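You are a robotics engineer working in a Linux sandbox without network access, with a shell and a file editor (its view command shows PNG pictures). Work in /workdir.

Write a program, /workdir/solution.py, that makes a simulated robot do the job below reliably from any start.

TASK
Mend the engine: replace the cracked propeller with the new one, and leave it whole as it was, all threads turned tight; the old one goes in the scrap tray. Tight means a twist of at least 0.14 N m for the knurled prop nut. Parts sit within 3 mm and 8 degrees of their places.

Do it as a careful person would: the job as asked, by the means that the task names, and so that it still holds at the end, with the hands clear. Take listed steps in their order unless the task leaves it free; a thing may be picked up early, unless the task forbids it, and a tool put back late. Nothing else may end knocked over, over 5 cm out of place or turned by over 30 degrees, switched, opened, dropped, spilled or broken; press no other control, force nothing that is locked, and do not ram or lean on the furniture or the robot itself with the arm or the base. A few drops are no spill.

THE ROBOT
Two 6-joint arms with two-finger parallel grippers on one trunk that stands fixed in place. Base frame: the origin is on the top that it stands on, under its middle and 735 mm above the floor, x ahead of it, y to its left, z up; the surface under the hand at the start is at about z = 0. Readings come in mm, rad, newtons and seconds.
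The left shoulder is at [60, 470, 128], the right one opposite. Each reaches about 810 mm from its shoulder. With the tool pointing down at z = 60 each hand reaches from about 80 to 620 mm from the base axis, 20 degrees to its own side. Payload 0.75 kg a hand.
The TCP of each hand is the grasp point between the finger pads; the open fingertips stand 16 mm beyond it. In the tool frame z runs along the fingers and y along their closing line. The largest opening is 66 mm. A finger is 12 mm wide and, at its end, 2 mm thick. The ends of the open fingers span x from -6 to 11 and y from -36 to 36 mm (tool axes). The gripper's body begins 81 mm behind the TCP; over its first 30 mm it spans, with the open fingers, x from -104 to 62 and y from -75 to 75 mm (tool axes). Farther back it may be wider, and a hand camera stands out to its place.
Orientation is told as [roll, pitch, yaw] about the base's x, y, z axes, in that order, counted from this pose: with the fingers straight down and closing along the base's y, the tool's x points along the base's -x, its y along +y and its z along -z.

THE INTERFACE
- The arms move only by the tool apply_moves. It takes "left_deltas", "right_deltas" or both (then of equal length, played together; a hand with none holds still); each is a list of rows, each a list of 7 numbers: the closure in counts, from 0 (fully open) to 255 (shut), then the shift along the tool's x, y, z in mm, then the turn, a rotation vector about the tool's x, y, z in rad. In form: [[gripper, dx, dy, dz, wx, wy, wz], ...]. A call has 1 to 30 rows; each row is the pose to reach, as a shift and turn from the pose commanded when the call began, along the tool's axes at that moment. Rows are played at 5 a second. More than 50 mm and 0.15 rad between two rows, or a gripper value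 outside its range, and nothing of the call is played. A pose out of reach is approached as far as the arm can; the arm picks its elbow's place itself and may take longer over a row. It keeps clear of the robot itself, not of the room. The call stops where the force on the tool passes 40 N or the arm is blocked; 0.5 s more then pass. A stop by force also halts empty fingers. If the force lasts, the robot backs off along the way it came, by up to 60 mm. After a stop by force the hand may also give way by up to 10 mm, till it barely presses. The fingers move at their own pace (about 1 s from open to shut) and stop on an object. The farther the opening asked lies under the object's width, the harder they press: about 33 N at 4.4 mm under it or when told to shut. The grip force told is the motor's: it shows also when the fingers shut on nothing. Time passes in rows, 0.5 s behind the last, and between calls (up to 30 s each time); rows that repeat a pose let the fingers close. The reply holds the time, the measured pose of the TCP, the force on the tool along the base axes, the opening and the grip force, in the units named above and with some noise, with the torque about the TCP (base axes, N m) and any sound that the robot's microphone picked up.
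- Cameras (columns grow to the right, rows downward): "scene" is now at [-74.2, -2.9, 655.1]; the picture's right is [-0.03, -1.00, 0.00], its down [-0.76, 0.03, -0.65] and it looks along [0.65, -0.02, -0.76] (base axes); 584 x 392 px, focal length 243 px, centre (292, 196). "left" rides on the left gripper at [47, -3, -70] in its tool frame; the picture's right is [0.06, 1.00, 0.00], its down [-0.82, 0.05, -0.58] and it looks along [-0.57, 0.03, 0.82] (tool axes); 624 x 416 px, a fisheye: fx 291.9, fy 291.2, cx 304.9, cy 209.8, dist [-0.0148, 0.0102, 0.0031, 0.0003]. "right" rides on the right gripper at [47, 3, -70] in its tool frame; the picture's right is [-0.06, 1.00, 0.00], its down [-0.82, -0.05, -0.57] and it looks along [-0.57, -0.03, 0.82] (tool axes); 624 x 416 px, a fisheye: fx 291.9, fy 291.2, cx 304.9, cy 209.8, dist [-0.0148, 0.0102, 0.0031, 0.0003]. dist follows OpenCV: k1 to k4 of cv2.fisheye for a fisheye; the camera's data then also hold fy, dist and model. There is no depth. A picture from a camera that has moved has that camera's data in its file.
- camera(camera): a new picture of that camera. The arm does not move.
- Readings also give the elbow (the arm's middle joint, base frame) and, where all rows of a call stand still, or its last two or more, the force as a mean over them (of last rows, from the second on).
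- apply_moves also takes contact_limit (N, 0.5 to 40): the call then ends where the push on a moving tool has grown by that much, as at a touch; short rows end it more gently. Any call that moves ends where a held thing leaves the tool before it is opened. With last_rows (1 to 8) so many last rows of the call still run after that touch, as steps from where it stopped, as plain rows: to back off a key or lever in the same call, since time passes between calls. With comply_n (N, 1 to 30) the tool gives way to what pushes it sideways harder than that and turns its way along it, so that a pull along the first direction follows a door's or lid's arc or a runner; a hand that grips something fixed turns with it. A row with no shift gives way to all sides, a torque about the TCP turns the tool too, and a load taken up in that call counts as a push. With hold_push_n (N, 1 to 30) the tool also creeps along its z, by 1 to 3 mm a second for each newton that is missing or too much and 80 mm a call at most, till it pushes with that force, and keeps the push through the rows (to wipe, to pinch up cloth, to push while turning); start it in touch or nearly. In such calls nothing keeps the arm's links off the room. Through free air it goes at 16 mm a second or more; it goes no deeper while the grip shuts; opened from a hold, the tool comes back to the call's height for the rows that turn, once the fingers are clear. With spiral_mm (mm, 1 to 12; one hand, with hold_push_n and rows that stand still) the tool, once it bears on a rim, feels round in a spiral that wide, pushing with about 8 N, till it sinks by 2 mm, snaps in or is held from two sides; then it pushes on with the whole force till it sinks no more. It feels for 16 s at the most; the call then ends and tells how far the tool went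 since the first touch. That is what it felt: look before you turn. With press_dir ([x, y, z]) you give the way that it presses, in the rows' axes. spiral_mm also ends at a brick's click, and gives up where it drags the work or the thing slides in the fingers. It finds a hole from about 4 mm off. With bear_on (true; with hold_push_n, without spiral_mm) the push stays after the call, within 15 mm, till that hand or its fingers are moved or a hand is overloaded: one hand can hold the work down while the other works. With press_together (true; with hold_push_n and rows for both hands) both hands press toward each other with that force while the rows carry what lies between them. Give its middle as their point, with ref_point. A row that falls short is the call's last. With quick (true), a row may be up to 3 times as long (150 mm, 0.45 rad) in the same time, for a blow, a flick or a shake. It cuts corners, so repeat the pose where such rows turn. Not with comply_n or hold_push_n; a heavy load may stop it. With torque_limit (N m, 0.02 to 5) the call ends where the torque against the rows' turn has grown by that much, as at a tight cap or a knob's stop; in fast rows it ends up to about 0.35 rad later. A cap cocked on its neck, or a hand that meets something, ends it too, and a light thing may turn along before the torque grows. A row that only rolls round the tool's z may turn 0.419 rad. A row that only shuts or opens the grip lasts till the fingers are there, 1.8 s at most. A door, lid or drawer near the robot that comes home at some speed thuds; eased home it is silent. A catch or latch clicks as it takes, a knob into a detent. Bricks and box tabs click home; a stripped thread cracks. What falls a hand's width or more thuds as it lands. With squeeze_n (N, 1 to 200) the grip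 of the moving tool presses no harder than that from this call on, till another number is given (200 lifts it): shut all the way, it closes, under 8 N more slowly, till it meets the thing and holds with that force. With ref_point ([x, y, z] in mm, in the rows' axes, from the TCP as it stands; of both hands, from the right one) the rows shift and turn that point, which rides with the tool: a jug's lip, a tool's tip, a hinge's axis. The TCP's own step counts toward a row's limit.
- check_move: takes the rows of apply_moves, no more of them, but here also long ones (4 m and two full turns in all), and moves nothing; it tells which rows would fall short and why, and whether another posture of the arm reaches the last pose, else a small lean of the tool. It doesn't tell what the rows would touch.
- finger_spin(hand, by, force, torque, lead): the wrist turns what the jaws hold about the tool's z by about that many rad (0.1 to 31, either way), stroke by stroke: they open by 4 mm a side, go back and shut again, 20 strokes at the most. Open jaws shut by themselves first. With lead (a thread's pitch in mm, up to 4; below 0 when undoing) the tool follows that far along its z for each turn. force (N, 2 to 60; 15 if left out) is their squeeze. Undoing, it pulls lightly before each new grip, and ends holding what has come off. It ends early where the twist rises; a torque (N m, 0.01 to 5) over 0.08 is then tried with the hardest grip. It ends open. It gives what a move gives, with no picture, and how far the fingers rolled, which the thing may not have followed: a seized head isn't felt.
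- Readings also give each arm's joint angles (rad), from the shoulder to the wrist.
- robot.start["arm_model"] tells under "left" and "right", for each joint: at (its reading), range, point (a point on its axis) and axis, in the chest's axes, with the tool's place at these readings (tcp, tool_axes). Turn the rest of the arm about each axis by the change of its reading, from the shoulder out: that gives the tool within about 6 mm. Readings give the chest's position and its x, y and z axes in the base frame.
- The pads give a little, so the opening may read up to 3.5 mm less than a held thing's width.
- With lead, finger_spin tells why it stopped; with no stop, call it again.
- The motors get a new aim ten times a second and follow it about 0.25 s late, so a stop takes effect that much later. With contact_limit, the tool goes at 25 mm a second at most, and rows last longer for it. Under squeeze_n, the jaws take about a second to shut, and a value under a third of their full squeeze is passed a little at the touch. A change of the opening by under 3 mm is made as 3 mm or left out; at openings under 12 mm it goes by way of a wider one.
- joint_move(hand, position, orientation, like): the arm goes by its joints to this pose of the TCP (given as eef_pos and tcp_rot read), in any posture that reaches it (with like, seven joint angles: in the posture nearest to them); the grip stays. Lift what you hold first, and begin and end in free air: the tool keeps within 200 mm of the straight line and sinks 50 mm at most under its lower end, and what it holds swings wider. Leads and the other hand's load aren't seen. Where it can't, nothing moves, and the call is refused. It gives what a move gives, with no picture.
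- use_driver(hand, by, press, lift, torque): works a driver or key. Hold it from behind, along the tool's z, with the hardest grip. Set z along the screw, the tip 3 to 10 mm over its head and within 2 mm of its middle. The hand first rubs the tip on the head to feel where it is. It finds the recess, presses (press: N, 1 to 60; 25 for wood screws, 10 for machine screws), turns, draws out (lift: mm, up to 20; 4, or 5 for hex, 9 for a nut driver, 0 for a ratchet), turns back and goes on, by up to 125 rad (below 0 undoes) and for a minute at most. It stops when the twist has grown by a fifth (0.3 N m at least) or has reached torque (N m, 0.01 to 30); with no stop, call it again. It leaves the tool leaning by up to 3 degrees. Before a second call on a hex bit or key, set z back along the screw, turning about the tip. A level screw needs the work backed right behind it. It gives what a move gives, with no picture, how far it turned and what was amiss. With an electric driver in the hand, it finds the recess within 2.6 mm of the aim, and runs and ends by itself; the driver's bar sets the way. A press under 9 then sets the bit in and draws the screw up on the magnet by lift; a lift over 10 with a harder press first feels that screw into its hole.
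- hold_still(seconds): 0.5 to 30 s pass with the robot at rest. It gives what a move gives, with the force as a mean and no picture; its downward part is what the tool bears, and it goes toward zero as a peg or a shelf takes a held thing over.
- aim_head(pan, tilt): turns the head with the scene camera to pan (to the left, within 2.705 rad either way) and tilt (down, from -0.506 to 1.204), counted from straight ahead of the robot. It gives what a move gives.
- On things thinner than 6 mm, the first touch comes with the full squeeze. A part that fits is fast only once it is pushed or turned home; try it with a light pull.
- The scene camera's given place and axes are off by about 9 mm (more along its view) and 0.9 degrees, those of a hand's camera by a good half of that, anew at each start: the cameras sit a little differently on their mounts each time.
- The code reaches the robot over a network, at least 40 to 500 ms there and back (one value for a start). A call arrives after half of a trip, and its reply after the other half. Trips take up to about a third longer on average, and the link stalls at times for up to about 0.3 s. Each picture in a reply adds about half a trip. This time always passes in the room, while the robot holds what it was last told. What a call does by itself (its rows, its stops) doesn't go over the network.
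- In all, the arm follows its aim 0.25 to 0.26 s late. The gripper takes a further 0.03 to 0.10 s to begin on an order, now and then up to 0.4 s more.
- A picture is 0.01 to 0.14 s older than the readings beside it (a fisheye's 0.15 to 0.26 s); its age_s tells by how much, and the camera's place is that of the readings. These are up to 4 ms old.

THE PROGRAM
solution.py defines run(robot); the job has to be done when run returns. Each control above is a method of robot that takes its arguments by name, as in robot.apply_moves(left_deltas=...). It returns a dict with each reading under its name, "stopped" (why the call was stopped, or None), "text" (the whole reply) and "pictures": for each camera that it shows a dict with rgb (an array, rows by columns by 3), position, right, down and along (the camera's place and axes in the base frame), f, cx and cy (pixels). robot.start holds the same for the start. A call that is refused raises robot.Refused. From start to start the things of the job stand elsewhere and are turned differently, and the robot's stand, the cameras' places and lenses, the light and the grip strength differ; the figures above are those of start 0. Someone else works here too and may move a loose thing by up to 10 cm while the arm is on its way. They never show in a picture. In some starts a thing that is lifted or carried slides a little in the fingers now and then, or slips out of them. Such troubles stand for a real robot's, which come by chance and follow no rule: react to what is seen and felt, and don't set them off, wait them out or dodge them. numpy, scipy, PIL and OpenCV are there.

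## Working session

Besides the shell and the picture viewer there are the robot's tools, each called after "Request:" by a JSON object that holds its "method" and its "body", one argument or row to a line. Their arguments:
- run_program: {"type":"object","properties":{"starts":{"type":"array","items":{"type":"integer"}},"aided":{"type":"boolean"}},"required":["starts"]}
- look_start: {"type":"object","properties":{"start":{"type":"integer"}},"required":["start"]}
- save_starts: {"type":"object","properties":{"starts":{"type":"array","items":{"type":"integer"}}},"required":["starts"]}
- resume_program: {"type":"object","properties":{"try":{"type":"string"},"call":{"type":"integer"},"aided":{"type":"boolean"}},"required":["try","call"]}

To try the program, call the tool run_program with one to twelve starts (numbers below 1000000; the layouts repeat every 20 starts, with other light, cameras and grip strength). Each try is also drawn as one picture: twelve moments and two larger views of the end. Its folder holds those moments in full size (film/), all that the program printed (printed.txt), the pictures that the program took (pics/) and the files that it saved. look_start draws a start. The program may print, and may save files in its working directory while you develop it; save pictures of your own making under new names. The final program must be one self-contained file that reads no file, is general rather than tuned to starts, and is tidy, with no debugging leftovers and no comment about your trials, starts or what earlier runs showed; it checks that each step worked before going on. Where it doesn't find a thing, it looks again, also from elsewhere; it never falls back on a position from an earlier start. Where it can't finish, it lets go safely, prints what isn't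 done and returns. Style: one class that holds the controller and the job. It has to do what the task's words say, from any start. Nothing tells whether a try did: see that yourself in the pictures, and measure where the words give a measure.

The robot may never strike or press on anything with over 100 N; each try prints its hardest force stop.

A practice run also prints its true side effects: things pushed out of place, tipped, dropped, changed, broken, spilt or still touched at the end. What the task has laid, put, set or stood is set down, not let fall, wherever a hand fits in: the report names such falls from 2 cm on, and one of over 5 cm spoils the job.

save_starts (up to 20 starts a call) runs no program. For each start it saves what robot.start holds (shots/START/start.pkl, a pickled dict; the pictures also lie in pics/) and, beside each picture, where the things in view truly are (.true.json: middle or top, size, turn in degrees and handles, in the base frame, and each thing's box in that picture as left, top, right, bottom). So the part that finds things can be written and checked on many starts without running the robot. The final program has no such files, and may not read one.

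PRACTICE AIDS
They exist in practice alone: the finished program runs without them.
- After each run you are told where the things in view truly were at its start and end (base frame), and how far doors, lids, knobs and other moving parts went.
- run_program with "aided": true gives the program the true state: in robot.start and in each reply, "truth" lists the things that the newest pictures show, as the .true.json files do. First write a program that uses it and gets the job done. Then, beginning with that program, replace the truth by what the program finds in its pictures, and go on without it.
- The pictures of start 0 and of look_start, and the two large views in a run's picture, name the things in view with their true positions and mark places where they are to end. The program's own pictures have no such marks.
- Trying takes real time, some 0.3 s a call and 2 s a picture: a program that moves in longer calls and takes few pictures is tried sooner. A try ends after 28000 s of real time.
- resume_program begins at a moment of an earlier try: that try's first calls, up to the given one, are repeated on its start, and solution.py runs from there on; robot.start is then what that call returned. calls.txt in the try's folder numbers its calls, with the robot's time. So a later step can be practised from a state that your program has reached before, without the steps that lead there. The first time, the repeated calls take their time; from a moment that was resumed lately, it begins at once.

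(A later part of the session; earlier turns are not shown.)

```bash
cd /workdir && sed -n 420,830p core.py
```

```text
def lathe(*profile):
    """Points on a round solid from (radius, height) pairs."""
    a = np.linspace(0, 2 * np.pi, 60, endpoint=False)
    return np.vstack([np.c_[r * np.cos(a), r * np.sin(a), np.full_like(a, z)] for r, z in profile])


def slab(half_x, half_y, bottom, top):
    return np.array([(x, y, z) for x in (-half_x, half_x) for y in (-half_y, half_y) for z in (bottom, top)], float)


def propeller_solids():
    return [lathe((12.5, -0.3), (12.5, 11.9)),
            *(np.array([(side * edge * half, side * r, 6.4 - edge * dip) for r, half, dip in BLADE for edge in (1, -1)])
              for side in (1, -1))]


def cone_solids():
    """The dome of the spinner cone, and the two skirts between its slots for the blades."""
    dome = [(28 * (1 - s ** 1.75) ** 0.68, 25.3 + 42.8 * s) for s in np.sin(np.linspace(0, np.pi / 2, 14))]
    skirt = np.array([(28 * np.cos(a), 28 * np.sin(a), z) for a in np.radians(range(-60, 61, 6)) for z in (0, 17.7)])
    return [lathe((28, 17.7), *dome), skirt, skirt * [-1, 1, 1]]


def make_part(name, solids, tint, waist, oblong=False, floor=MAT_Z, ring=False, **more):
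    return Record(name=name, solids=solids, tint=tint, waist=waist, oblong=oblong, floor=floor, ring=ring,
                  pose=None, mounted=False, lost=False, misses=0, **more)


def tints(view):
    """Masks of the parts' colours; brass, which mirrors what is near it, counts twice where it is pure."""
    if not hasattr(view, "tints"):
        view.soft = cv2.GaussianBlur(view.rgb.astype(np.float32), (0, 0), 0.75)
        hue, saturation, value = np.moveaxis(cv2.cvtColor(view.soft + 1, cv2.COLOR_RGB2HSV), 2, 0)

        def band(low, high, least):
            return ((hue - low) % 360 < high - low) & (saturation > least) & (value > 14)

        teal = band(140, 215, 0.17)
        glare = band(40, 100, 0.08) & (value > 240)
        brass = glare | band(24, 135, np.interp(hue, (24, 33, 38, 48), (0.88, 0.6, 0.48, 0.36)))
        view.tints = {"teal": teal, "red": band(-25, 14, 0.3), "orange": band(17, 58, 0.38),
                      "brass": 1.0 * brass + (glare | band(17, 135, 0.3)), "grey": ~teal & (saturation < 0.3)}
    return view.tints


def in_sight(view, pixels, margin=2):
    """Which pixels lie in the picture, clear of the fingers and of what they hold."""
    rays = camera_rays(view, np.clip(pixels, 0, view.rgb.shape[1::-1]))
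    seen = ((pixels > margin) & (pixels < np.array(view.rgb.shape[1::-1]) - 1 - margin)).all(-1) & (rays[..., 2] > 0.5)
    for planes in view.fingers:
        seen &= (rays @ planes.T).max(-1) > 0.012
    return seen if view.hidden is None else seen & (sample(view.hidden, pixels) == 0)


def silhouette(view, cloud):
    """Evenly spaced points on the outline of a convex cloud, with the outline's direction at each."""
    rays = cloud - view.pose[0]
    ahead = unit(rays.mean(0))
    flat = (rays / (rays @ ahead)[:, None]) @ np.linalg.svd(ahead[None])[2][1:].T
    corners = cloud[cv2.convexHull(np.float32(1000 * flat), returnPoints=False).ravel()]
    sides = np.roll(corners, -1, 0) - corners
    pixels = project(view, corners)
    run = np.r_[0, np.linalg.norm(np.roll(pixels, -1, 0) - pixels, axis=1).cumsum()]
    at = np.interp(np.arange(0, run[-1] - 1e-3, max(3, run[-1] / 120)), run, np.arange(len(run)))
    side = at.astype(int)
    return corners[side] + sides[side] * (at - side)[:, None], unit(sides[side])


def hidden_by(view, shape, pose):
    """Mask of the pixels that a shape covers, with a margin."""
    view, mask = placed(view, compose(inverse(pose), view.pose)), np.zeros(view.rgb.shape[:2], np.uint8)
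    for cloud in shape.solids:
        cv2.fillPoly(mask, [np.int32(project(view, silhouette(view, cloud)[0]).round())], 1)
    return np.float32(morph(mask, cv2.MORPH_DILATE, 9))


def outline_marks(view, shape, reach):
    """Rays to a shape's outline near where it is expected, each with a point and direction of its edge.

    Also gives how many of the outline's points are in sight, and how many it has in all.
    """
    masks, found, count, total = tints(view), [], 0, 0
    offsets = np.arange(-reach - 4, reach + 4.01, 0.5)
    outlines = [silhouette(view, cloud) for cloud in shape.solids]
    polygons = [np.float32(project(view, points)) for points, _ in outlines]
    for cloud, (points, along), polygon in zip(shape.solids, outlines, polygons):
        pixels = project(view, points)
        outer = np.ones(len(pixels), bool)
        for other in polygons:
            if other is not polygon:
                outer &= [cv2.pointPolygonTest(other, tuple(pixel), True) < 0.3 for pixel in pixels]
        shown = outer & in_sight(view, pixels, 6)
        count, total = count + shown.sum(), total + outer.sum()
        if not shown.any():
            continue
        points, along, pixels = points[shown], along[shown], pixels[shown]
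        tangent = unit(project(view, points + 0.1 * along) - pixels)
        normal = tangent[:, ::-1] * [1, -1]
        outward = project(view, points + 0.01 * (points - cloud.mean(0))) - pixels
        normal *= np.sign((outward * normal).sum(1, keepdims=True))
        grid = (pixels[:, None, None] + offsets[:, None, None] * normal[:, None, None]
                + np.arange(-1, 2)[:, None] * tangent[:, None, None])
        slopes = np.gradient(sample(view.soft, grid).mean(2), axis=1)
        if shape.tint == "bright":
            slopes, gates = np.clip(-slopes.mean(2), 0, None), 1
        else:
            slopes = np.linalg.norm(slopes, axis=2)
            inside = sample(np.float32(masks[shape.tint]), grid).mean(2)
            gates = np.array([np.correlate(row, [1] * 6 + [0] * 5 + [-1] * 6) > 4.2 for row in inside])
        for k, score in enumerate(gates * slopes[:, 8:-8] / (1 + (offsets[8:-8] / reach) ** 2)):
            if score.max() > (2 if shape.tint == "bright" else 1):
                pixel = pixels[k] + normal[k] * step_place(slopes[k], offsets, 8 + score.argmax())
                found.append(np.r_[camera_rays(view, pixel), points[k], along[k]])
    return np.array(found).reshape(-1, 9), count, total


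def shape_fit(view, shape, guess, slack, reaches=(12, 7, 4, 3), due=0.3):
    """Fit a shape's pose to its outline; gives the pose and the share of the outline in sight that agrees.

    Where less than the share due of the outline is in sight, what is missing counts as not agreeing.
    """
    def camera(x):
        return compose(inverse(nudged(guess, x)), view.pose)

    def errors(x):
        place, axes = camera(x)
        return view.focal[0] * ((marks[:, :3] @ axes.T) * unit(np.cross(marks[:, 3:6] - place, marks[:, 6:]))).sum(1)

    x = np.zeros(6)
    tints(view)
    for reach in reaches:
        marks, count, total = outline_marks(placed(view, camera(x)), shape, reach)
        if len(marks) < 10:
            return guess, 0.0
        x, _, left_over = robust_fit(errors, x, np.diag(np.square(slack) + 1e-10), reach / 6, 3)
    return nudged(guess, x), (np.abs(left_over) < 1.2).sum() / max(count, due * total, 30)


def slots_turned(view, pose, most, unseen=0):
    """The cone's pose in a close view, turned until its skirts' ends match: by most degrees, by unseen if none show."""
    view = placed(view, compose(inverse(pose), view.pose))
    angles = np.radians(np.arange(360))
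    normals = np.c_[np.cos(angles), np.sin(angles), 0 * angles]
    pixels = project(view, normals[:, None] * np.linspace(26, 27.3, 4)[:, None])
    red, green, _ = np.moveaxis(sample(view.rgb.astype(np.float32), pixels).mean(1), 1, 0)
    redness = (red - green) / (red + green + 20)
    facing = (unit((view.pose[0] - 27 * normals)[:, :2]) * normals[:, :2]).sum(1) > 0.2
    rise = sum(np.roll(redness, -k) - np.roll(redness, k) for k in (1, 2, 3)) * facing * in_sight(view, pixels[:, 0])
    turns = np.arange(-most, most + 1)
    scores = sum(rise[(turns + half - 60) % 360] - rise[(turns + half + 60) % 360] for half in (0, 180))
    return pose[0], pose[1] @ turn(UP * np.radians(turns[scores.argmax()] if scores.max() > 0.3 else unseen))


def covers_mat(view, shape, pose):
    """Whether bare mat shows where the shape would be."""
    view = placed(view, compose(inverse(pose), view.pose))
    middle = shape.solids[0].mean(0)
    pixels = project(view, middle + 0.85 * (silhouette(view, shape.solids[0])[0] - middle))
    return (sample(np.float32(tints(view)["teal"]), pixels) * in_sight(view, pixels)).mean() > 0.06


def stands_alone(view, shape, pose):
    """Whether bare mat shows all round a shape."""
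    covered = hidden_by(view, shape, pose) > 0
    around = morph(covered, cv2.MORPH_DILATE, 9) & ~covered
    return tints(view)["teal"][around].sum() > 0.85 * around.sum()


def likely_places(view, part, z, cell=2.0):
    """Poses at which a part that stands at the height z best matches the patches of its colour."""
    xs, ys = np.arange(-260, 261, cell), np.arange(-440, 441, cell)
    x, y = np.meshgrid(xs, ys)
    pixels = project(view, np.stack([x, y, np.full_like(x, z + part.waist)], -1))
    evidence = np.float32((2 * sample(np.float32(tints(view)[part.tint]), pixels) - 1) * in_sight(view, pixels))
    half = int(max(np.linalg.norm(cloud[:, :2], axis=1).max() for cloud in part.solids) / cell) + 8
    yaws = np.arange(-np.pi / 2, np.pi / 2, np.pi / 45) if part.oblong else [yaw_of(part.pose) if part.pose else 0.0]
    scores = []
    for yaw in yaws:
        footprint = np.zeros((2 * half + 1,) * 2, np.uint8)
        for cloud in part.solids:
            corners = (cloud @ turn(UP * yaw).T)[:, :2] / cell + half
            cv2.fillConvexPoly(footprint, cv2.convexHull(np.int32(corners.round())), 1)
        inner = footprint & ~morph(footprint, cv2.MORPH_ERODE, 15)
        around = morph(footprint, cv2.MORPH_DILATE, 11) & ~morph(footprint, cv2.MORPH_DILATE, 3)
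        template = np.float32(inner / inner.sum() - around / around.sum())
        scores.append(cv2.filter2D(evidence, -1, template, borderType=cv2.BORDER_CONSTANT))
    best, which = np.max(scores, 0), np.argmax(scores, 0)
    best[(np.abs(x) > MAT_HALF[0] - 8) | (np.abs(y) > MAT_HALF[1] - 8)] = 0
    for _ in range(5):
        k = np.unravel_index(best.argmax(), best.shape)
        if best[k] > 0.6:
            yield np.array([x[k], y[k], z]), turn(UP * yaws[which[k]])
        best[np.hypot(x - x[k], y - y[k]) < max(25, 0.45 * half * cell)] = 0


class EngineJob:
    """Controller for both arms, and the repair itself."""

    def __init__(self, robot):
        self.robot = robot
        self.now = robot.start
        self.snapped = False
        self.board = (np.zeros(3), np.eye(3))
        self.gains = {name: white_balance(picture["rgb"]) for name, picture in robot.start["pictures"].items()}
        chest = np.array(robot.start["chest position"])
        self.hands = {}
        for name, side, outlook in (("left", 1, (60, 200)), ("right", -1, (-10, -275))):
            hand = self.hands[name] = Record(name=name, side=side, grip=0, holding=None, hold=None, drag=5.0,
                                             finger_views=[], outlook=outlook, overview=None)
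            hand.arm = arm_geometry(robot.start["arm_model"][name], chest)
            hand.command = self.reading(hand)
            hand.nominal = hand.mount = compose(inverse(hand.command), self.first_picture(name).pose)
            hand.error = np.zeros(25)
            hand.error_cov = np.diag(np.r_[[0.02] * 6, [0.01] * 4, [5.0] * 3, [0.02] * 3,
                                           12, 12, 0.02, [0.5] * 3, [0.002] * 3] ** 2)
            hand.last_seen = hand.command
        self.left, self.right = self.hands.values()
        self.stand = make_part("engine", [slab(54.4, 74.4, 8, 11)], "grey", 11, True)
        self.tray = make_part("scrap tray", [slab(42, 132, 0, 23)], "grey", 20, True)
        self.backplate = make_part("backplate", [lathe((27.9, -1.5), (27.9, 0.1))], "bright", 0, seat=106.0)
        self.cone = make_part("spinner cone", cone_solids(), "red", 25, seat=106.0,
                              width=56.0, height=68.0, wide=66.0, grasp=(2.0, 10.5), spot=(-80, 280))
        self.nut = make_part("prop nut", [lathe((11.45, 0.7), (11.45, 12.4))], "brass", 10, ring=True, seat=134.0,
                             width=23.0, height=13.0, wide=35.0, grasp=(0.0, 8.0), spot=(0, 230))
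        self.washer = make_part("washer", [lathe((14.25, 0), (14.25, 5))], "red", 5, ring=True, seat=121.0,
                                width=29.0, height=5.0, wide=41.0, grasp=(3.0, 3.5), spot=(0, 290))
        self.old, self.new = (make_part(age + " propeller", propeller_solids(), "orange", 7, True, PEG_Z, seat=109.0,
                                        width=25.0, height=12.0, wide=39.0, grasp=(3.0, 7.0), spot=(-10, 220))
                              for age in ("cracked", "new"))
        self.parts = [self.cone, self.nut, self.washer, self.old, self.new]
        for part in self.parts:
            part.mounted = part is not self.new

    # ------------------------------------------------------------ where the hands truly are

    def reading(self, hand):
        axes = Rotation.from_euler("xyz", self.now[hand.name + "_tcp_rot"]).as_matrix() @ DOWN
        return np.array(self.now[hand.name + "_eef_pos"], float), axes

    def joints(self, hand):
        return np.array(self.now[hand.name + "_joint angles"])[JOINTS]

    def opening(self, hand):
        return self.now[hand.name + "_opening"]

    def error_terms(self, hand, pose):
        """How joint offsets, sag, wrist offsets, the board's place and a local rest shift the tool."""
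        _, jac, points = forward(hand.arm, joints_for(hand.arm, pose, self.joints(hand)))
        sag = [jac[:, joint] * np.cross(jac[3:, joint], load - points[joint])[2] / 300
               for joint, load in ((1, points[2]), (1, points[4]), (2, points[4]), (4, pose[0]))]
        wrist = np.kron(np.eye(2), turn(UP * np.arctan2(*(points[4] - points[0])[1::-1])))
        board = np.eye(6)[:, [0, 1, 5]]
        board[:3, 2] = np.cross(UP, pose[0] - self.board[0])
        terms = np.hstack([jac, np.array(sag).T, wrist, board, np.eye(6)])
        return np.kron(np.eye(2), self.board[1].T) @ terms

    def true_pose(self, hand, pose=None):
        """The tool's pose in the board frame for a pose as read (the present one by default)."""
        pose = self.reading(hand) if pose is None else pose
        return nudged(compose(inverse(self.board), pose), self.error_terms(hand, pose) @ hand.error)

    def as_read(self, hand, target):
        pose = compose(self.board, target)
        for _ in range(2):
            pose = compose(self.board, nudged(target, -self.error_terms(hand, pose) @ hand.error))
        return pose

    def find_board(self, view):
        """Place the board frame from a scene picture; false if the mat does not show."""
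        teal = morph(morph(colours(view).teal, cv2.MORPH_OPEN, 3), cv2.MORPH_CLOSE, 9)
        count, labels, stats, _ = cv2.connectedComponentsWithStats(teal.astype(np.uint8))
        if count < 2 or stats[1:, cv2.CC_STAT_AREA].max() < 1500:
            return False
        pixels = np.argwhere(labels == 1 + stats[1:, cv2.CC_STAT_AREA].argmax())[:, ::-1]
        corners = cv2.boxPoints(cv2.minAreaRect(on_level(view, pixels, MAT_Z)[:, :2].astype(np.float32)))
        short, long = sorted((corners[1] - corners[0], corners[2] - corners[1]), key=np.linalg.norm)
        if np.abs(np.linalg.norm([short, long], axis=1) / (2 * MAT_HALF) - 1).max() > 0.12:
            return False
        self.board = np.r_[corners.mean(0), 0.0], turn(UP * np.arctan(-long[0] / long[1]))
        return True

    def calibrate_mount(self, hand, view):
        hand.finger_views.append((view, self.opening(hand)))
        hand.mount, support = mount_fit(hand.finger_views, hand.nominal)
        return support > 0.5

    def locate(self, hand, view):
        """Give the view its true pose and learn the arm's errors from it; view.sure tells if that held."""
        reading, first = self.reading(hand), not hand.error.any()
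        change = twist_between(hand.last_seen, reading)
        way = np.linalg.norm(change[:3]) + 60 * np.linalg.norm(change[3:])
        hand.error_cov[-6:, -6:] += np.diag(np.r_[[0.3] * 3, [0.0012] * 3] ** 2) * (1 + way / 40)
        hand.last_seen = reading
        terms = self.error_terms(hand, reading)
        expected = self.true_pose(hand)
        cov = terms @ hand.error_cov @ terms.T

        def pose_of(x):
            return compose(nudged(expected, x), hand.mount)

        x, fitted, support = mat_fit(view, pose_of, cov, np.zeros(6), first)
        if support < 40 or np.trace(cov[3:, 3:]) > 0.02 ** 2:
            wide = cov + np.diag(np.r_[[4.0] * 3, [0.02] * 3] ** 2)
            other = mat_fit(view, pose_of, cov, outline_fit(view, pose_of, wide), first)
            if other[2] > support:
                x, fitted, support = other
        view.sure = support >= (50 if first else 12)
        if view.sure:
            gain = hand.error_cov @ terms.T @ np.linalg.inv(cov)
            hand.error += gain @ x
            hand.error_cov -= gain @ (cov - fitted) @ gain.T
        view.tool = self.true_pose(hand)
        view.pose = compose(view.tool, hand.mount)
        view.fingers = finger_planes(hand.mount, self.opening(hand))
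        if hand.holding:
            view.hidden = hidden_by(view, hand.holding, compose(view.tool, hand.hold))
        return view

    def first_picture(self, camera):
        return view_of(self.robot.start["pictures"][camera], self.gains[camera])

    def picture(self, camera):
        return view_of(self.robot.camera(camera=camera)["pictures"][camera], self.gains[camera])

    def look(self, hand):
        return self.locate(hand, self.picture(hand.name))

    # ------------------------------------------------------------ where the things are

    def on_shaft(self, z):
        return np.r_[self.stand.pose[0][:2], z], turn(UP * yaw_of(self.stand.pose))

    def see_engine(self, view):
        """Place the engine by its base plate, and its shaft by the cone or the backplate."""
        crown = self.cone if self.cone.mounted else self.backplate

        def settle_on(guess, least_crown, least_plate):
            pose, support = shape_fit(view, crown, (np.r_[guess[0][:2], crown.seat], guess[1]),
                                      [2, 2, 0, 0, 0, 0], (7, 4, 3, 2.5))
            centred = np.r_[pose[0][:2], MAT_Z], guess[1]
            plate, agreed = shape_fit(view, self.stand, centred, [0.7, 0.7, 0, 0, 0, 0.06])
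            if support < least_crown or agreed < least_plate or covers_mat(view, self.stand, plate):
                return False
            self.stand.pose = centred[0], (plate if agreed > 0.3 else guess)[1]
            return True

        if self.stand.pose and settle_on(self.stand.pose, 0.33, 0.12):
            return True
        return any(settle_on(shape_fit(view, self.stand, guess, [8, 8, 0, 0, 0, 0.08])[0], 0.48, 0.35)
                   for guess in likely_places(view, self.stand, MAT_Z))

    def see_mounted(self, part, view):
        """Measure the engine, and a part on its shaft."""
        if not self.see_engine(view):
            return False
        guess = self.on_shaft(part.pose[0][2] if part.pose else part.seat)
        fits = [shape_fit(view, part, nudged(guess, np.r_[0, 0, 0, 0, 0, yaw]), [0.2, 0.2, 4, 0, 0, 0.1 * part.oblong])
                for yaw in ((0, 0.15, -0.15) if part.oblong else (0,))]
        pose, support = max(fits, key=lambda fit: fit[1])
        if support < 0.35 or np.linalg.norm(pose[0][:2] - self.stand.pose[0][:2]) > 2.5:
            return False
        part.pose = pose
        return True

    def see_loose(self, part, view):
        """Measure a thing on the mat, near its last place or anywhere else."""
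        twin = self.old if part is self.new else self.new if part is self.old else None

        def fit(guess, due):
            slack = [8, 8, 4 * (part.floor > MAT_Z), 0, 0, 0.08 * part.oblong]
            pose, support = shape_fit(view, part, guess, slack, due=due)
            wrong = covers_mat(view, part, pose) if part is self.tray else twin and lies_within(pose, twin.pose, 20, 90)
            return pose, 0 if wrong else support + 0.25 * (support > 0.4 and stands_alone(view, part, pose))

        pose, score = fit(part.pose, 0.3) if part.pose else (None, 0)
        if score < 0.5:
            fits = (fit(guess, 0.75) for guess in likely_places(view, part, part.floor))
            pose, score = max(fits, key=lambda found: found[1], default=(None, 0))
            if score < 0.65:
                return False
        part.pose = pose
        return True

    def see(self, part, view):
        """Measure a thing in a view; one that has slipped may be on the shaft or on the mat."""
        if not view.sure:
            return False
        if part is self.stand:
            return self.see_engine(view)
        for part.mounted in (True, False) if part.lost else (part.mounted,):
            if self.see_mounted(part, view) if part.mounted else self.see_loose(part, view):
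                part.lost = False
                return True
        return False

    def see_held(self, hand, view):
        """Measure how the held part sits between the fingers; false if that cannot be made out."""
        part, near = hand.holding, Record(**{**vars(view), "pose": hand.mount, "fingers": (), "hidden": None})
        slack = [6, 1, 6, 0.015, 0.06, 0.03 * part.oblong]
        best = (hand.hold, 0.0)
        for tilt, (x, z) in product((0, 0.3, -0.3), ((0, 0), (5, 4), (-5, 4), (5, -5), (-5, -5), (0, 10))):
            guess = nudged(hand.hold, np.r_[x, -hand.hold[0][1] * 0.5, z, 0, tilt, 0])
            best = max(best, shape_fit(near, part, guess, slack, (24, 14, 8, 4, 3)), key=lambda fit: fit[1])
            if best[1] > (0.35 if tilt else 0.5):
                break
        if best[1] < 0.3:
            return False
        hand.hold = best[0]
        if part is self.cone:
            refined = shape_fit(near, part, slots_turned(near, hand.hold, 15), slack, (4, 3))[0]
            hand.hold = slots_turned(near, refined, 4)
```

```bash
cd /workdir && sed -n 830,1200p core.py
```

```text
            hand.hold = slots_turned(near, refined, 4)
        return True

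    def lookouts(self, hand, part):
        """Tool poses from which to look for a thing: over its last place first, then over the whole mat."""
        known = self.stand.pose if part.mounted else part.pose
        if known:
            yield np.r_[known[0][:2] + [0, 45 * hand.side], TRANSIT_Z + 20], self.working_axes(hand)
        for x, y, yaw in ((-30, 130, np.pi / 2), (60, 200, np.pi / 2), (-70, 260, np.pi / 2),
                          (-40, 100, 0), (-40, 250, 0)):
            yield np.array([x, y * hand.side, TRANSIT_Z + 45]), upright(yaw)

    def find(self, hand, part):
        """Look for a thing from where the hand is, then from elsewhere."""
        if self.see(part, self.look(hand)):
            return
        for place, axes in self.lookouts(hand, part):
            self.travel(hand, place, axes)
            if self.see(part, self.look(hand)):
                return
        raise Failed("the %s is not to be seen" % part.name)

    def take_overview(self, hand):
        """Look at the hand's half of the mat as a whole."""
        self.travel(hand, np.r_[hand.outlook, TRANSIT_Z + 25], self.working_axes(hand))
        hand.overview = self.look(hand)

    def free_spot(self, hand, part):
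        """The barest place on the mat where the hand can put a part down and fetch it."""
        view = hand.overview
        spots = np.array([(x, y * hand.side, MAT_Z) for x in range(-110, 111, 10)
                          for y in range(70, 231 if part.oblong else 311, 10)])
        needed = np.vstack([*part.solids, *(lathe((r, 0)) for r in range(4, int(part.width / 2) + 22, 6))]) * [1, 1, 0]
        pixels = project(view, spots[:, None] + needed)
        covered = 1 - (sample(np.float32(tints(view)["teal"]), pixels) * in_sight(view, pixels)).mean(1)
        cost = 2e4 * np.maximum(covered - 0.003, 0) + np.hypot(*(spots[:, :2] - part.spot * np.r_[1, hand.side]).T)
        for other in self.loose_parts(part):
            gaps = np.abs(spots - other.pose[0])[:, :2] - [0, 100 * (part.oblong + other.oblong)]
            cost += 1e4 * (np.linalg.norm(np.maximum(gaps, 0), axis=1) < (part.width + other.width) / 2 + 34)
        for spot in spots[cost.argsort()]:
            tool = spot + UP * TIP, upright(np.pi / 2)
            if self.crowding(tool, part) == 0 and self.reaches(hand, tool):
                return spot
        raise Failed("there is no free place for the %s" % part.name)

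    def loose_parts(self, but):
        return [part for part in self.parts if part is not but and part.pose and not part.mounted]

    def crowding(self, tool, part):
        """How deep the engine and the other parts reach into the room that the gripper needs at a part."""
        engine = np.vstack([lathe((80, 10), (80, 50), (70, 90), (30, 130), (0, 160)),
                            *(np.linspace([0, -114, z], [0, 114, z], 20) for z in (30, 70, 108))])
        things = [(np.vstack(other.solids), other.pose) for other in self.loose_parts(part)]
        things.append((engine, self.stand.pose))
        x, y, z = ((np.vstack([cloud @ pose[1].T + pose[0] for cloud, pose in things]) - tool[0]) @ tool[1]).T
        body = np.min([x + 118, 76 - x, 88 - np.abs(y), -66 - z], 0)
        fingers = np.min([x + 20 - 0.37 * z, 22 - 0.2 * z - x, part.wide / 2 + 16 - 0.45 * z - np.abs(y), 22 - z], 0)
        return max(0, body.max(), fingers.max())

    def joints_at(self, hand, pose):
        """The joint angles for a pose as read, with the wrist's roll inside one turn."""
        q = joints_for(hand.arm, pose, self.joints(hand))
        q[5] = (q[5] + np.pi) % (2 * np.pi) - np.pi
        return q

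    def reaches(self, hand, tool):
        pose = self.as_read(hand, tool)
        q = self.joints_at(hand, pose)
        within = ((q > hand.arm.range[:, 0] + 0.1) & (q < hand.arm.range[:, 1] - 0.1)).all()
        return within and np.linalg.norm(forward(hand.arm, q)[0][0] - pose[0]) < 1

    # ------------------------------------------------------------ moving

    def send(self, hand, rows, **options):
        """Play rows of shifts and turns; gives why the call was stopped, or None."""
        rows = [[hand.grip, *map(float, row)] for row in rows]
        self.now = self.robot.apply_moves(**{hand.name + "_deltas": rows}, **options)
        self.snapped |= "snap" in self.now["text"]
        stopped, last = self.now["stopped"], np.array(rows[-1][1:])
        hand.command = self.reading(hand) if stopped else compose(hand.command, (last[:3], turn(last[3:])))
        if hand.holding and self.opening(hand) < hand.holding.width - 10:
            part, hand.holding = hand.holding, None
            part.pose, part.lost = None, True
            raise Setback("the %s slipped out of the fingers" % part.name)
        return stopped

    def play(self, hand, goal, step=30.0):
        """Move the command along a straight line to a pose as read."""
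        while True:
            shift = hand.command[1].T @ (goal[0] - hand.command[0])
            spin = turn_vector(hand.command[1].T @ goal[1])
            count = int(max(1, np.ceil(np.linalg.norm(shift) / step), np.ceil(np.linalg.norm(spin) / 0.13)))
            shares = np.arange(1, min(count, 29) + 1) / count
            stopped = self.send(hand, np.r_[shares, shares[-1]][:, None] * np.r_[shift, spin])
            if stopped:
                raise Setback("the %s arm was stopped: %s" % (hand.name, stopped))
            if count <= 29:
                return

    def move(self, hand, place, axes):
        self.play(hand, self.as_read(hand, (np.array(place, float), axes)), 20.0 if hand.holding else 30.0)

    def nudge(self, hand, shift, spin=(0, 0, 0)):
        """Shift and turn the command by a little, along the board's axes."""
        self.play(hand, nudged(hand.command, np.r_[self.board[1] @ shift, self.board[1] @ spin]), 4.0)

    def roll(self, hand, angle, pace=0.4, **options):
        """Roll the hand about its own axis, clockwise as seen from behind."""
        count = int(np.ceil(abs(angle) / pace))
        return self.send(hand, [[0, 0, 0, 0, 0, angle * min(i / count, 1)] for i in range(1, count + 2)], **options)

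    def set_grip(self, hand, opening):
        hand.grip = int(round(255 * (1 - opening / WIDEST)))
        self.send(hand, np.zeros((4, 6)))
        return self.opening(hand)

    def working_axes(self, hand, yaw=0.0):
        """Tool axes that close across blades at this yaw; the left hand leans to reach the shaft."""
        return leaning(yaw, -LEAN * (hand is self.left))

    def travel(self, hand, place, axes):
        """Go to a tool pose by a way above the engine, rolling the wrist the way that it has room for."""
        here, now_axes = self.true_pose(hand)
        if np.linalg.norm(here[:2] - place[:2]) > 25 or np.linalg.norm(turn_vector(axes @ now_axes.T)) > 0.2:
            if here[2] < TRANSIT_Z - 20:
                self.move(hand, np.r_[here[:2], TRANSIT_Z], now_axes)
            above = np.r_[place[:2], max(place[2], TRANSIT_Z)]
            q = self.joints(hand)
            roll = self.joints_at(hand, self.as_read(hand, (above, axes)))[5] - q[5]
            if abs(roll) > 2:
                self.play(hand, forward(hand.arm, q + np.eye(6)[5] * roll / 2)[0])
            self.move(hand, above, axes)
            if place[2] >= TRANSIT_Z:
                return
        self.move(hand, place, axes)

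    def point_of(self, hand, point):
        place, axes = self.true_pose(hand)
        return place + axes @ point

    def steer(self, hand, point, goal, axes, rise, gain=0.5):
        """One step of the command: up or down by rise, and toward the goal's vertical and the wanted axes."""
        miss, spin = (goal - self.point_of(hand, point))[:2], turn_vector(axes @ self.true_pose(hand)[1].T)
        if np.linalg.norm(miss) > 35 or np.linalg.norm(spin) > 0.45:
            raise Setback("the %s hand is off its mark" % hand.name)
        if np.linalg.norm(hand.command[0] - self.reading(hand)[0]) > 60:
            raise Setback("the %s hand does not follow" % hand.name)
        self.nudge(hand, np.r_[gain * miss, rise], 0.5 * spin * (np.linalg.norm(spin) > 0.012))

    def force(self, hand):
        return self.now[hand.name + "_force"][2]

    def push(self, hand):
        """The upward force on the tool beyond what the joints' friction shows on the way down."""
        return self.force(hand) - hand.drag

    def lower(self, hand, point, goal, axes, touch=None):
        """Lower a point of the tool to the goal in corrected steps; false if it came to rest on something.

        The joints' friction shows as a force too, so a light rest counts only from the height touch down.
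        """
        touch = goal[2] + 4 if touch is None else touch
        free, ahead = [], 0.0
        for _ in range(100):
            place = self.point_of(hand, point)
            if place[2] < goal[2] + 1:
                return True
            room = place[2] - touch
            astray = room > 0 and np.linalg.norm((goal - place)[:2]) > min(4, 0.9 + 0.15 * room)
            stride = 0.5 if astray else np.clip(0.25 * room, 2, 7)
            self.steer(hand, point, goal, axes, -stride)
            sunk = place[2] - self.point_of(hand, point)[2]
            if sunk > max(0.6 * stride, 1) and self.push(hand) < 14:
                free.append(abs(self.force(hand)))
                hand.drag, ahead = max(np.median(free[-5:]), 2.5) if len(free) > 2 else hand.drag, 0.0
                continue
            ahead += stride
            if self.push(hand) > (14 if room - sunk > 1.5 else 3 if ahead > 3 else 7):
                return False
        raise Setback("the %s hand does not get down" % hand.name)

    def lift(self, hand, point, z):
        """Raise a point of the tool straight up to the height z in corrected steps."""
        goal, axes = self.point_of(hand, point), self.true_pose(hand)[1]
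        for _ in range(40):
            if self.point_of(hand, point)[2] > z:
                return
            self.steer(hand, point, goal, axes, 5.0)
        raise Setback("the %s hand does not get up" % hand.name)

    def ease_off(self, hand):
        """Take back the part of the command that only presses."""
        for _ in range(25):
            if self.push(hand) < 1.5:
                return
            self.nudge(hand, UP * np.clip(0.4 * self.push(hand), 2, 5))

    # ------------------------------------------------------------ taking and putting

    def grips(self, hand, part):
        """The ways to grip a part, the best first: the tool's axes, and the part's foot in the tool frame."""
        def grip(axes):
            side, height = part.grasp
            height = height if part.mounted or part.oblong else max(height, 5.5)
            return axes, np.array([side, 0, 11.0]) - axes.T @ (UP * height)

        def cost(way):
            tool = part.pose[0] - way[0] @ way[1], way[0]
            awkward = np.linalg.norm(turn_vector(way[0] @ upright(np.pi / 2).T)) + 25 * (1 + way[0][2, 2])
            return awkward + self.crowding(tool, part) if self.reaches(hand, tool) else np.inf

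        if part.mounted:
            return [grip(self.working_axes(hand, yaw_of(part.pose)))]
        turns = np.arange(0, 2 * np.pi, np.pi / 4 if part.ring else np.pi)
        ways = [grip(leaning(yaw_of(part.pose) + yaw, lean)) for yaw, lean in product(turns, (0, LEAN, -LEAN))]
        ranked = sorted((cost(way), k) for k, way in enumerate(ways))
        return [ways[k] for price, k in ranked if price < min(np.inf, ranked[0][0] + 5)]

    def hover_over(self, hand, part):
        """Bring the open hand over a part, following it if it has been moved; gives the grip."""
        for _ in range(5):
            expected, ways = part.pose, self.grips(hand, part)
            if not ways:
                raise Failed("the %s is out of reach" % part.name)
            axes, foot = ways[part.misses % len(ways)]
            hover = expected[0] - axes @ foot + UP * (part.height + 35)
            self.travel(hand, np.r_[hover[:2], min(hover[2], TRANSIT_Z)], axes)
            self.find(hand, part)
            if not moved(expected, part.pose) and np.linalg.norm((self.point_of(hand, foot) - expected[0])[:2]) < 25:
                return turn(UP * yaw_between(expected, part.pose)) @ axes, foot
        raise Setback("cannot get over the %s" % part.name)

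    def check_still_there(self, hand, part):
        """With the fingers round a loose part, see that it lies as expected."""
        expected, view = part.pose, self.look(hand)
        if self.see(part, view) and part is self.cone and not moved(expected, part.pose):
            part.pose = slots_turned(view, part.pose, 90, unseen=90)
        if moved(expected, part.pose):
            raise Setback("the %s has been moved" % part.name)

    def take(self, hand, part):
        """Find a part, grip it and lift it clear."""
        if part.mounted:
            part.pose = self.on_shaft(part.pose[0][2] if part.pose else part.seat)
        if not part.pose:
            self.set_grip(hand, WIDEST)
            self.find(hand, part)
        self.set_grip(hand, part.wide)
        axes, foot = self.hover_over(hand, part)
        self.lower(hand, foot, part.pose[0], axes)
        if self.point_of(hand, foot)[2] > part.pose[0][2] + 4:
            part.misses += 1
            raise Setback("the fingers do not get round the %s" % part.name)
        self.ease_off(hand)
        if not part.mounted:
            self.check_still_there(hand, part)
        if not -6.5 < self.set_grip(hand, 0) - part.width < 1.5:
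            raise Setback("the fingers missed the %s" % part.name)
        if part.ring:
            part.pose = part.pose[0], turn(UP * np.arctan2(axes[1, 1], axes[0, 1]))
        hand.holding, hand.hold = part, compose(inverse(self.true_pose(hand)), part.pose)
        if part.mounted:
            self.draw_off(hand, part)
        else:
            self.pick_up(hand, part)

    def pick_up(self, hand, part):
        """Lift the gripped part, and put it back if it is seen to have slid toward the fingertips."""
        depth = hand.hold[0][2]
        self.lift(hand, hand.hold[0], part.pose[0][2] + 14)
        if self.see_held(hand, self.look(hand)) and hand.hold[0][2] > depth + 5:
            self.set_down(hand, part.pose)
            self.release(hand)
            raise Setback("the %s has slid in the fingers" % part.name)

    def pull(self, hand):
        """Pull the gripped part upward; if it holds fast or the engine comes along, go slack and give false."""
        start, axes = self.held_pose(hand)[0], self.true_pose(hand)[1]
        for _ in range(30):
            self.steer(hand, hand.hold[0], start, axes, 5.0 if self.force(hand) > -20 else 2.5)
            rise = self.held_pose(hand)[0][2] - start[2]
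            if rise > 3 and self.force(hand) > -14:
                return True
            if rise > 4 or self.force(hand) < -35:
                break
        for _ in range(20):
            if self.force(hand) < 0:
                self.steer(hand, hand.hold[0], start, axes, -4.0)
        return False

    @contextmanager
    def engine_held_down(self):
        """Meanwhile the left hand, reaching in from the side under a blade, presses on the base plate."""
        left, tip = self.left, UP * TIP
        sideways = turn(UP * np.radians(55)) @ turn([np.radians(-47), 0, 0]) @ upright(np.pi)
        spot, axes = compose(self.on_shaft(PLATE_TOP), (np.array([-22, 38, 0]), sideways))
        way_in = [(self.true_pose(left)[0], upright(0)),
                  (spot - axes @ tip + [-20, 150, 110], axes), (spot - axes @ tip + [-10, 25, 25], axes)]
        way_out = []
        self.set_grip(left, 0)
        try:
            for pose in way_in:
                self.move(left, *pose)
                way_out.insert(0, pose)
                self.look(left)
            self.lower(left, tip, spot - UP * 5, axes, spot[2] + 5)
            if self.point_of(left, tip)[2] > spot[2] + 9:
                raise Setback("the left hand does not get down to the base plate")
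            for _ in range(15):
                if self.push(left) < 22:
                    self.steer(left, tip, spot, axes, -3.0, 0.3)
            yield
        finally:
            self.ease_off(left)
            self.lift(left, tip, spot[2] + 10)
            for pose in way_out:
                self.move(left, *pose)
            self.set_grip(left, WIDEST)
            self.rest(left)

    def draw_off(self, hand, part):
        """Lift the gripped part off the shaft; the cone may hold faster than the engine weighs."""
        part.mounted = not self.pull(hand)
        if part.mounted and part is self.cone:
            with self.engine_held_down():
                part.mounted = not self.pull(hand)
        if part.mounted:
            raise Setback("the %s does not come off" % part.name)
        self.lift(hand, hand.hold[0], SHAFT_TOP + 6)

    def carry(self, hand, pose, height):
        """Bring the held part to a height over a pose."""
        place, axes = compose(pose, inverse(hand.hold))
        self.travel(hand, np.r_[place[:2], min(place[2] + height, TRANSIT_Z)], axes)

    def lower_held(self, hand, pose, **options):
        return self.lower(hand, hand.hold[0], pose[0], pose[1] @ hand.hold[1].T, **options)

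    def steer_held(self, hand, pose, rise, gain):
        self.steer(hand, hand.hold[0], pose[0], pose[1] @ hand.hold[1].T, rise, gain)

    def held_pose(self, hand):
        return compose(self.true_pose(hand), hand.hold)

    def level_at(self, hand, place, yaw):
        """The level pose of the held part at a place, with this yaw or its opposite, whichever suits the arm."""
        def ease(axes):
            tool = axes @ hand.hold[1].T
            return -tool[1, 0] - 3 * hand.side * tool[1, 2]

        return np.array(place, float), max((turn(UP * (yaw + half)) for half in (0, np.pi)), key=ease)

    def release(self, hand, gap=10.0):
        """Open the fingers round the held part and draw them up clear of it."""
        part = hand.holding
        self.ease_off(hand)
        part.pose, hand.holding = self.held_pose(hand), None
        self.set_grip(hand, min(WIDEST, part.width + gap))
        self.lift(hand, UP * TIP, part.pose[0][2] + part.height + 6)

    def set_down(self, hand, pose, doubt=0):
        """Lower the held part until it rests at a pose, or by up to doubt above it."""
        self.lower_held(hand, (pose[0] - UP * 3, pose[1]), touch=pose[0][2] + 4 + doubt)
        if self.held_pose(hand)[0][2] > pose[0][2] + 8 + doubt:
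            name = hand.holding.name
            self.draw_back(hand)
            self.take_overview(hand)
            raise Setback("something is in the way of the %s" % name)

    def park(self, hand, part):
        """Put the held part down on the mat."""
```

```bash
cd /workdir && sed -n 1200,1553p core.py
```

```text
        """Put the held part down on the mat."""
        spot = self.free_spot(hand, part)
        self.carry(hand, self.level_at(hand, spot, 0), 40)
        seen = self.see_held(hand, self.look(hand))
        self.set_down(hand, self.level_at(hand, spot, 0), 0 if seen else 25)
        self.release(hand)
        part.pose = np.r_[part.pose[0][:2], MAT_Z], turn(UP * yaw_of(part.pose))
        self.find(hand, part)

    def start_over(self, hand, trouble):
        """Park the held part, so that the next attempt grips it anew."""
        part = hand.holding
        self.draw_back(hand)
        self.park(hand, part)
        raise Setback("the %s %s" % (part.name, trouble))

    def check_held(self, hand, view):
        if not self.see_held(hand, view):
            self.start_over(hand, "cannot be made out in the fingers")

    def scrap(self, hand, part):
        def in_tray():
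            return self.level_at(hand, np.r_[self.tray.pose[0][:2], TRAY_FLOOR], yaw_of(self.tray.pose))

        for _ in range(4):
            expected = self.tray.pose
            self.carry(hand, in_tray(), 110)
            self.check_held(hand, self.look(hand))
            self.find(hand, self.tray)
            if lies_within(self.held_pose(hand), self.tray.pose, 20, 20) and not moved(expected, self.tray.pose):
                break
        else:
            raise Setback("cannot get over the tray")
        self.set_down(hand, in_tray())
        self.release(hand, 7)
        self.lift(hand, UP * TIP, 70)
        self.find(hand, part)
        if not lies_within(part.pose, self.tray.pose, 35, 60):
            raise Setback("the %s is not in the tray" % part.name)

    def over_shaft(self, hand, z):
        return self.level_at(hand, np.r_[self.stand.pose[0][:2], z], yaw_of(self.stand.pose))

    def approach_shaft(self, hand):
        """Bring the held part high over the shaft and see that the engine is there; gives the view.

        A wide part would hide the engine, so with one the hand looks from a little beyond the shaft.
        """
        beyond = max(0, hand.holding.width - 30)
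        for _ in range(3):
            expected = self.stand.pose
            place, axes = compose(self.over_shaft(hand, SHAFT_TOP), inverse(hand.hold))
            place = np.r_[place[:2], TRANSIT_Z]
            self.travel(hand, place - beyond * axes[:, 0], axes)
            view = self.look(hand)
            if not self.see(self.stand, view):
                self.find(hand, self.stand)
            elif not moved(expected, self.stand.pose):
                if beyond:
                    self.move(hand, place, axes)
                return view
        raise Setback("cannot get over the shaft")

    def aim_at_shaft(self, hand):
        """Look how the held part sits and, if it does not hide it, where the shaft is."""
        view, expected = self.look(hand), self.stand.pose
        self.check_held(hand, view)
        if self.see(self.stand, view) and moved(expected, self.stand.pose):
            raise Setback("the engine has moved")

    def feel_for_shaft(self, hand):
        """Slide the held part, lightly pressed on the shaft's end, round and round until it sinks over it."""
        for radius, count in ((0, 4), (0.9, 6), (1.7, 10)):
            for angle in np.arange(count) * 2 * np.pi / count:
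                place, axes = self.over_shaft(hand, SHAFT_TOP)
                self.steer_held(hand, (place + turn(UP * angle) @ [radius, 0, 0], axes),
                                np.clip(0.3 * (self.push(hand) - 3), -1, 1.5), 0.7)
                if self.held_pose(hand)[0][2] < SHAFT_TOP - 2:
                    return
            self.aim_at_shaft(hand)

    def slip_on(self, hand, part):
        """Put the held part over the shaft and down on its seat."""
        self.check_held(hand, self.approach_shaft(hand))
        self.lower_held(hand, self.over_shaft(hand, SHAFT_TOP + 9))
        self.aim_at_shaft(hand)
        for _ in range(5):
            self.lower_held(hand, self.over_shaft(hand, part.seat - 3), touch=SHAFT_TOP + 1)
            self.aim_at_shaft(hand)
            x, y, z = self.held_pose(hand)[0] - self.on_shaft(0)[0]
            if np.hypot(x, y) > 5:
                raise Setback("the %s is beside the shaft" % part.name)
            if z < part.seat + 2.5:
                break
            if z > SHAFT_TOP - 2:
                self.feel_for_shaft(hand)
        else:
            self.start_over(hand, "does not go over the shaft")
        for _ in range(5):
            if part.oblong and abs(yaw_between(self.held_pose(hand), self.stand.pose)) > 0.03:
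                self.steer_held(hand, self.over_shaft(hand, part.seat), 0.0, 0.3)
        self.leave_on_shaft(hand, part)

    def leave_on_shaft(self, hand, part):
        self.release(hand, 11)
        part.mounted, part.pose = True, self.on_shaft(part.seat)
        self.lift(hand, UP * TIP, SHAFT_TOP + 5)
        self.check_seat(hand, part, part.seat)

    def check_seat(self, hand, part, seat):
        self.find(hand, part)
        if part.pose[0][2] > seat + 2.5 or abs(yaw_between(self.stand.pose, part.pose)) > 0.09:
            raise Setback("the %s does not sit right" % part.name)

    def snap_on(self, hand, part):
        """Put the held cone over the propeller and press it until it snaps onto the backplate."""
        self.approach_shaft(hand)
        self.snapped = False
        self.lower_held(hand, self.over_shaft(hand, SHAFT_TOP))
        for z in (SHAFT_TOP - 14, part.seat - 3):
            self.check_held(hand, self.look(hand))
            self.lower_held(hand, self.over_shaft(hand, z), touch=part.seat + 18)
        self.check_held(hand, self.look(hand))
        if self.held_pose(hand)[0][2] > part.seat + 6:
            self.start_over(hand, "does not go down over the blades")
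        for _ in range(20):
            if self.snapped:
                return self.leave_on_shaft(hand, part)
            self.steer_held(hand, self.over_shaft(hand, part.seat), -3.0 if self.push(hand) < 28 else -1.5, 0.3)
        raise Setback("the cone does not snap on")

    def bring(self, hand, part, put):
        """Take a part, unless it is in the hand already, and put it somewhere."""
        if hand.holding is not part:
            self.take(hand, part)
        put(hand, part)

    def draw_back(self, hand):
        """Let go of what is not carried, and go straight up."""
        self.ease_off(hand)
        if hand.holding and hand.holding.mounted:
            hand.holding = None
        if hand.grip == 255 and not hand.holding:
            self.set_grip(hand, min(WIDEST, self.opening(hand) + 12))
        if self.true_pose(hand)[0][2] < TRANSIT_Z - 20:
            self.lift(hand, np.zeros(3), min(self.true_pose(hand)[0][2] + 40, TRANSIT_Z - 20))
            here, axes = self.true_pose(hand)
            self.move(hand, np.r_[here[:2], TRANSIT_Z], axes)

    # ------------------------------------------------------------ the nut

    def twist(self, hand):
        return self.now[hand.name + "_ft_torque"][2]

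    def has_nut(self, hand):
        return -3.5 < self.opening(hand) - self.nut.width < 1.5

    def grip_nut(self, hand, yaw):
        """Roll the open hand to this yaw, centre it on the nut and shut it."""
        for _ in range(4):
            axes = self.true_pose(hand)[1]
            now = (np.arctan2(-axes[1, 0], -axes[0, 0]) + np.pi * 0.65) % (2 * np.pi) - np.pi * 0.65
            if abs(now - yaw) > 0.1:
                self.roll(hand, now - yaw)
            if not self.see(self.nut, self.look(hand)):
                self.look_at_nut(hand)
                continue
            if np.linalg.norm((self.true_pose(hand)[0] - self.stand.pose[0])[:2]) > 5:
                self.look_at_nut(hand)
                continue
            goal = self.on_shaft(self.nut.pose[0][2] + 20.5)[0]
            for _ in range(20):
                miss = goal - self.true_pose(hand)[0]
                if np.hypot(*miss[:2]) < 0.7 and abs(miss[2]) < 2.6:
                    break
                self.steer(hand, np.zeros(3), goal, upright(yaw), np.clip(0.4 * miss[2], -4, 4) * (abs(miss[2]) > 1.5))
            self.set_grip(hand, 0)
            if self.has_nut(hand):
                return
            self.set_grip(hand, self.nut.wide)
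            self.lift(hand, UP * TIP, self.nut.pose[0][2] + 8)
        raise Setback("cannot grip the nut")

    def look_at_nut(self, hand):
        """Bring the open hand over the nut and measure it from there."""
        self.set_grip(hand, self.nut.wide)
        for _ in range(4):
            self.travel(hand, self.on_shaft(TRANSIT_Z - 10)[0], self.working_axes(hand))
            self.find(hand, self.nut)
            if np.linalg.norm((self.true_pose(hand)[0] - self.stand.pose[0])[:2]) < 15:
                self.lower(hand, np.zeros(3), self.on_shaft(self.nut.pose[0][2] + 24)[0], self.working_axes(hand))
                return
        raise Setback("cannot get over the nut")

    def engine_stayed(self, hand, before):
        return self.see(self.stand, self.look(hand)) and abs(yaw_between(before, self.stand.pose)) < 0.12

    def loosen(self, hand):
        """Ease the nut out of its tight seat; if the engine turns along, turn it back and hold it down."""
        self.grip_nut(hand, np.pi / 2 - FLAT / 2)
        before = self.stand.pose
        self.roll(hand, -0.25, 0.03)
        if self.engine_stayed(hand, before):
            self.roll(hand, 0.25 - FLAT, 0.03)
        else:
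            self.roll(hand, 0.25, 0.03)
            self.stand.pose = before
            with self.engine_held_down():
                self.roll(hand, -FLAT, 0.03)
        self.set_grip(hand, self.nut.wide)

    def take_nut_off(self):
        """Unscrew the nut until it has stayed at the thread's end for some strokes, and put it aside."""
        hand, nut = self.right, self.nut
        if nut.mounted:
            nut.pose = nut.pose or self.on_shaft(NUT_HOME)
            self.look_at_nut(hand)
            self.loosen(hand)
            at_end = 0
            for _ in range(17):
                self.grip_nut(hand, np.pi / 2 - STROKE / 2)
                at_end += nut.pose[0][2] > nut.seat - 1
                self.roll(hand, -STROKE if at_end < 4 else -STROKE / 2)
                self.set_grip(hand, nut.wide)
                if at_end == 4:
                    break
        self.bring(hand, nut, self.park)

    def tighten(self):
        """Run the nut down stroke by stroke until it resists, then draw it up."""
        hand, running = self.right, []
        self.set_grip(hand, self.nut.wide)
        for back in [0] + [STROKE / 2] * 20:
            self.grip_nut(hand, np.pi / 2 + back)
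            nearly = self.nut.pose[0][2] < NUT_HOME + 2
            stopped = self.roll(hand, back + STROKE / 2, 0.15 if nearly else 0.3, torque_limit=0.1)
            if not stopped:
                running.append(abs(self.twist(hand)))
            friction = np.median(running) if running else 0.05
            tight = (stopped or self.twist(hand) > friction + 0.08) and self.draw_up(hand, friction)
            self.set_grip(hand, self.nut.wide)
            if tight:
                self.lift(hand, UP * TIP, SHAFT_TOP + 5)
                self.travel(hand, self.on_shaft(TRANSIT_Z - 10)[0], self.working_axes(hand))
                self.check_seat(hand, self.nut, NUT_HOME)
                return
        raise Failed("the nut does not get tight")

    def draw_up(self, hand, friction, held_down=False):
        """Turn the gripped nut on in small steps; true once it is tight, false if it runs free.

        The twist sags while the fingers slip over a ridge of the knurl. They keep on, as a new grip can undo the nut.
        """
        before, twists = self.stand.pose, []
        for step in range(1, 24):
            self.roll(hand, 0.05)
            twists.append(self.twist(hand) - friction)
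            if not self.has_nut(hand) or step >= 3 and np.mean(twists) < 0.04:
                break
            if step >= 3 and np.mean(twists[-3:]) > TIGHT:
                return True
            if step % 8 == 0 and not held_down and not self.engine_stayed(hand, before):
                with self.engine_held_down():
                    return self.draw_up(hand, friction, True)
        return False

    # ------------------------------------------------------------ the job

    def rest(self, hand):
        """Take a hand to its own end of the board, clear of the other."""
        self.travel(hand, np.array([-50, 280 * hand.side, TRANSIT_Z + 40]), upright(np.pi / 2))

    def survey(self):
        """Find the board, calibrate both hands on it and find the things of the job."""
        found = self.find_board(self.first_picture("scene"))
        for pan, tilt in ((0, 0.85), (0, 1.1), (0.4, 0.9), (-0.4, 0.9), (0, 0.6)):
            if not found:
                self.now = self.robot.aim_head(pan=pan, tilt=tilt)
                found = self.find_board(self.picture("scene"))
        if not found:
            raise Failed("the board is not to be seen")
        for hand in (self.left, self.right):
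            view = self.first_picture(hand.name)
            for place, axes in self.lookouts(hand, self.tray):
                if self.calibrate_mount(hand, view) and self.locate(hand, view).sure:
                    break
                self.travel(hand, place, axes)
                view = self.picture(hand.name)
            else:
                raise Failed("the %s camera cannot be calibrated" % hand.name)
        self.rest(self.left)
        self.take_overview(self.right)
        for thing in (self.stand, self.new):
            self.find(self.right, thing)

    def replace_propeller(self):
        self.rest(self.right)
        if not self.left.holding:
            self.take_overview(self.left)
            self.find(self.left, self.tray)
        self.bring(self.left, self.old, self.scrap)
        self.rest(self.left)

    def steps(self):
        right = self.right
        return [("find the things", self.survey),
                ("take the spinner cone off", lambda: self.bring(right, self.cone, self.park)),
                ("take the nut off", self.take_nut_off),
                ("take the washer off", lambda: self.bring(right, self.washer, self.park)),
                ("put the cracked propeller in the scrap tray", self.replace_propeller),
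                ("put the new propeller on", lambda: self.bring(right, self.new, self.slip_on)),
                ("put the washer on", lambda: self.bring(right, self.washer, self.slip_on)),
                ("put the nut on", lambda: self.bring(right, self.nut, self.slip_on)),
                ("tighten the nut", self.tighten),
                ("put the spinner cone on", lambda: self.bring(right, self.cone, self.snap_on)),
                ("take the hands away", lambda: self.rest(right))]

    def attempt(self, step):
        """Do a step, and again after each setback."""
        for count in range(8):
            try:
                if count:
                    for hand in self.hands.values():
                        self.draw_back(hand)
                return step()
            except Setback as trouble:
                print("Trying again:", trouble)
        raise Failed("too many setbacks")

    def let_go(self):
        """Set down what is still held, and take the hands up."""
        for hand in self.hands.values():
            try:
                self.draw_back(hand)
                if hand.holding:
                    self.park(hand, hand.holding)
                    self.draw_back(hand)
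            except (Failed, Setback, self.robot.Refused) as trouble:
                print("The %s hand is not clear: %s." % (hand.name, trouble))

    def run(self):
        steps = self.steps()
        try:
            while steps:
                self.attempt(steps[0][1])
                steps.pop(0)
            print("The engine is mended.")
        except (Failed, self.robot.Refused) as trouble:
            print("Stopped: %s. Not done: %s." % (trouble, "; ".join(title for title, _ in steps)))
            self.let_go()


def run(robot):
    EngineJob(robot).run()
```

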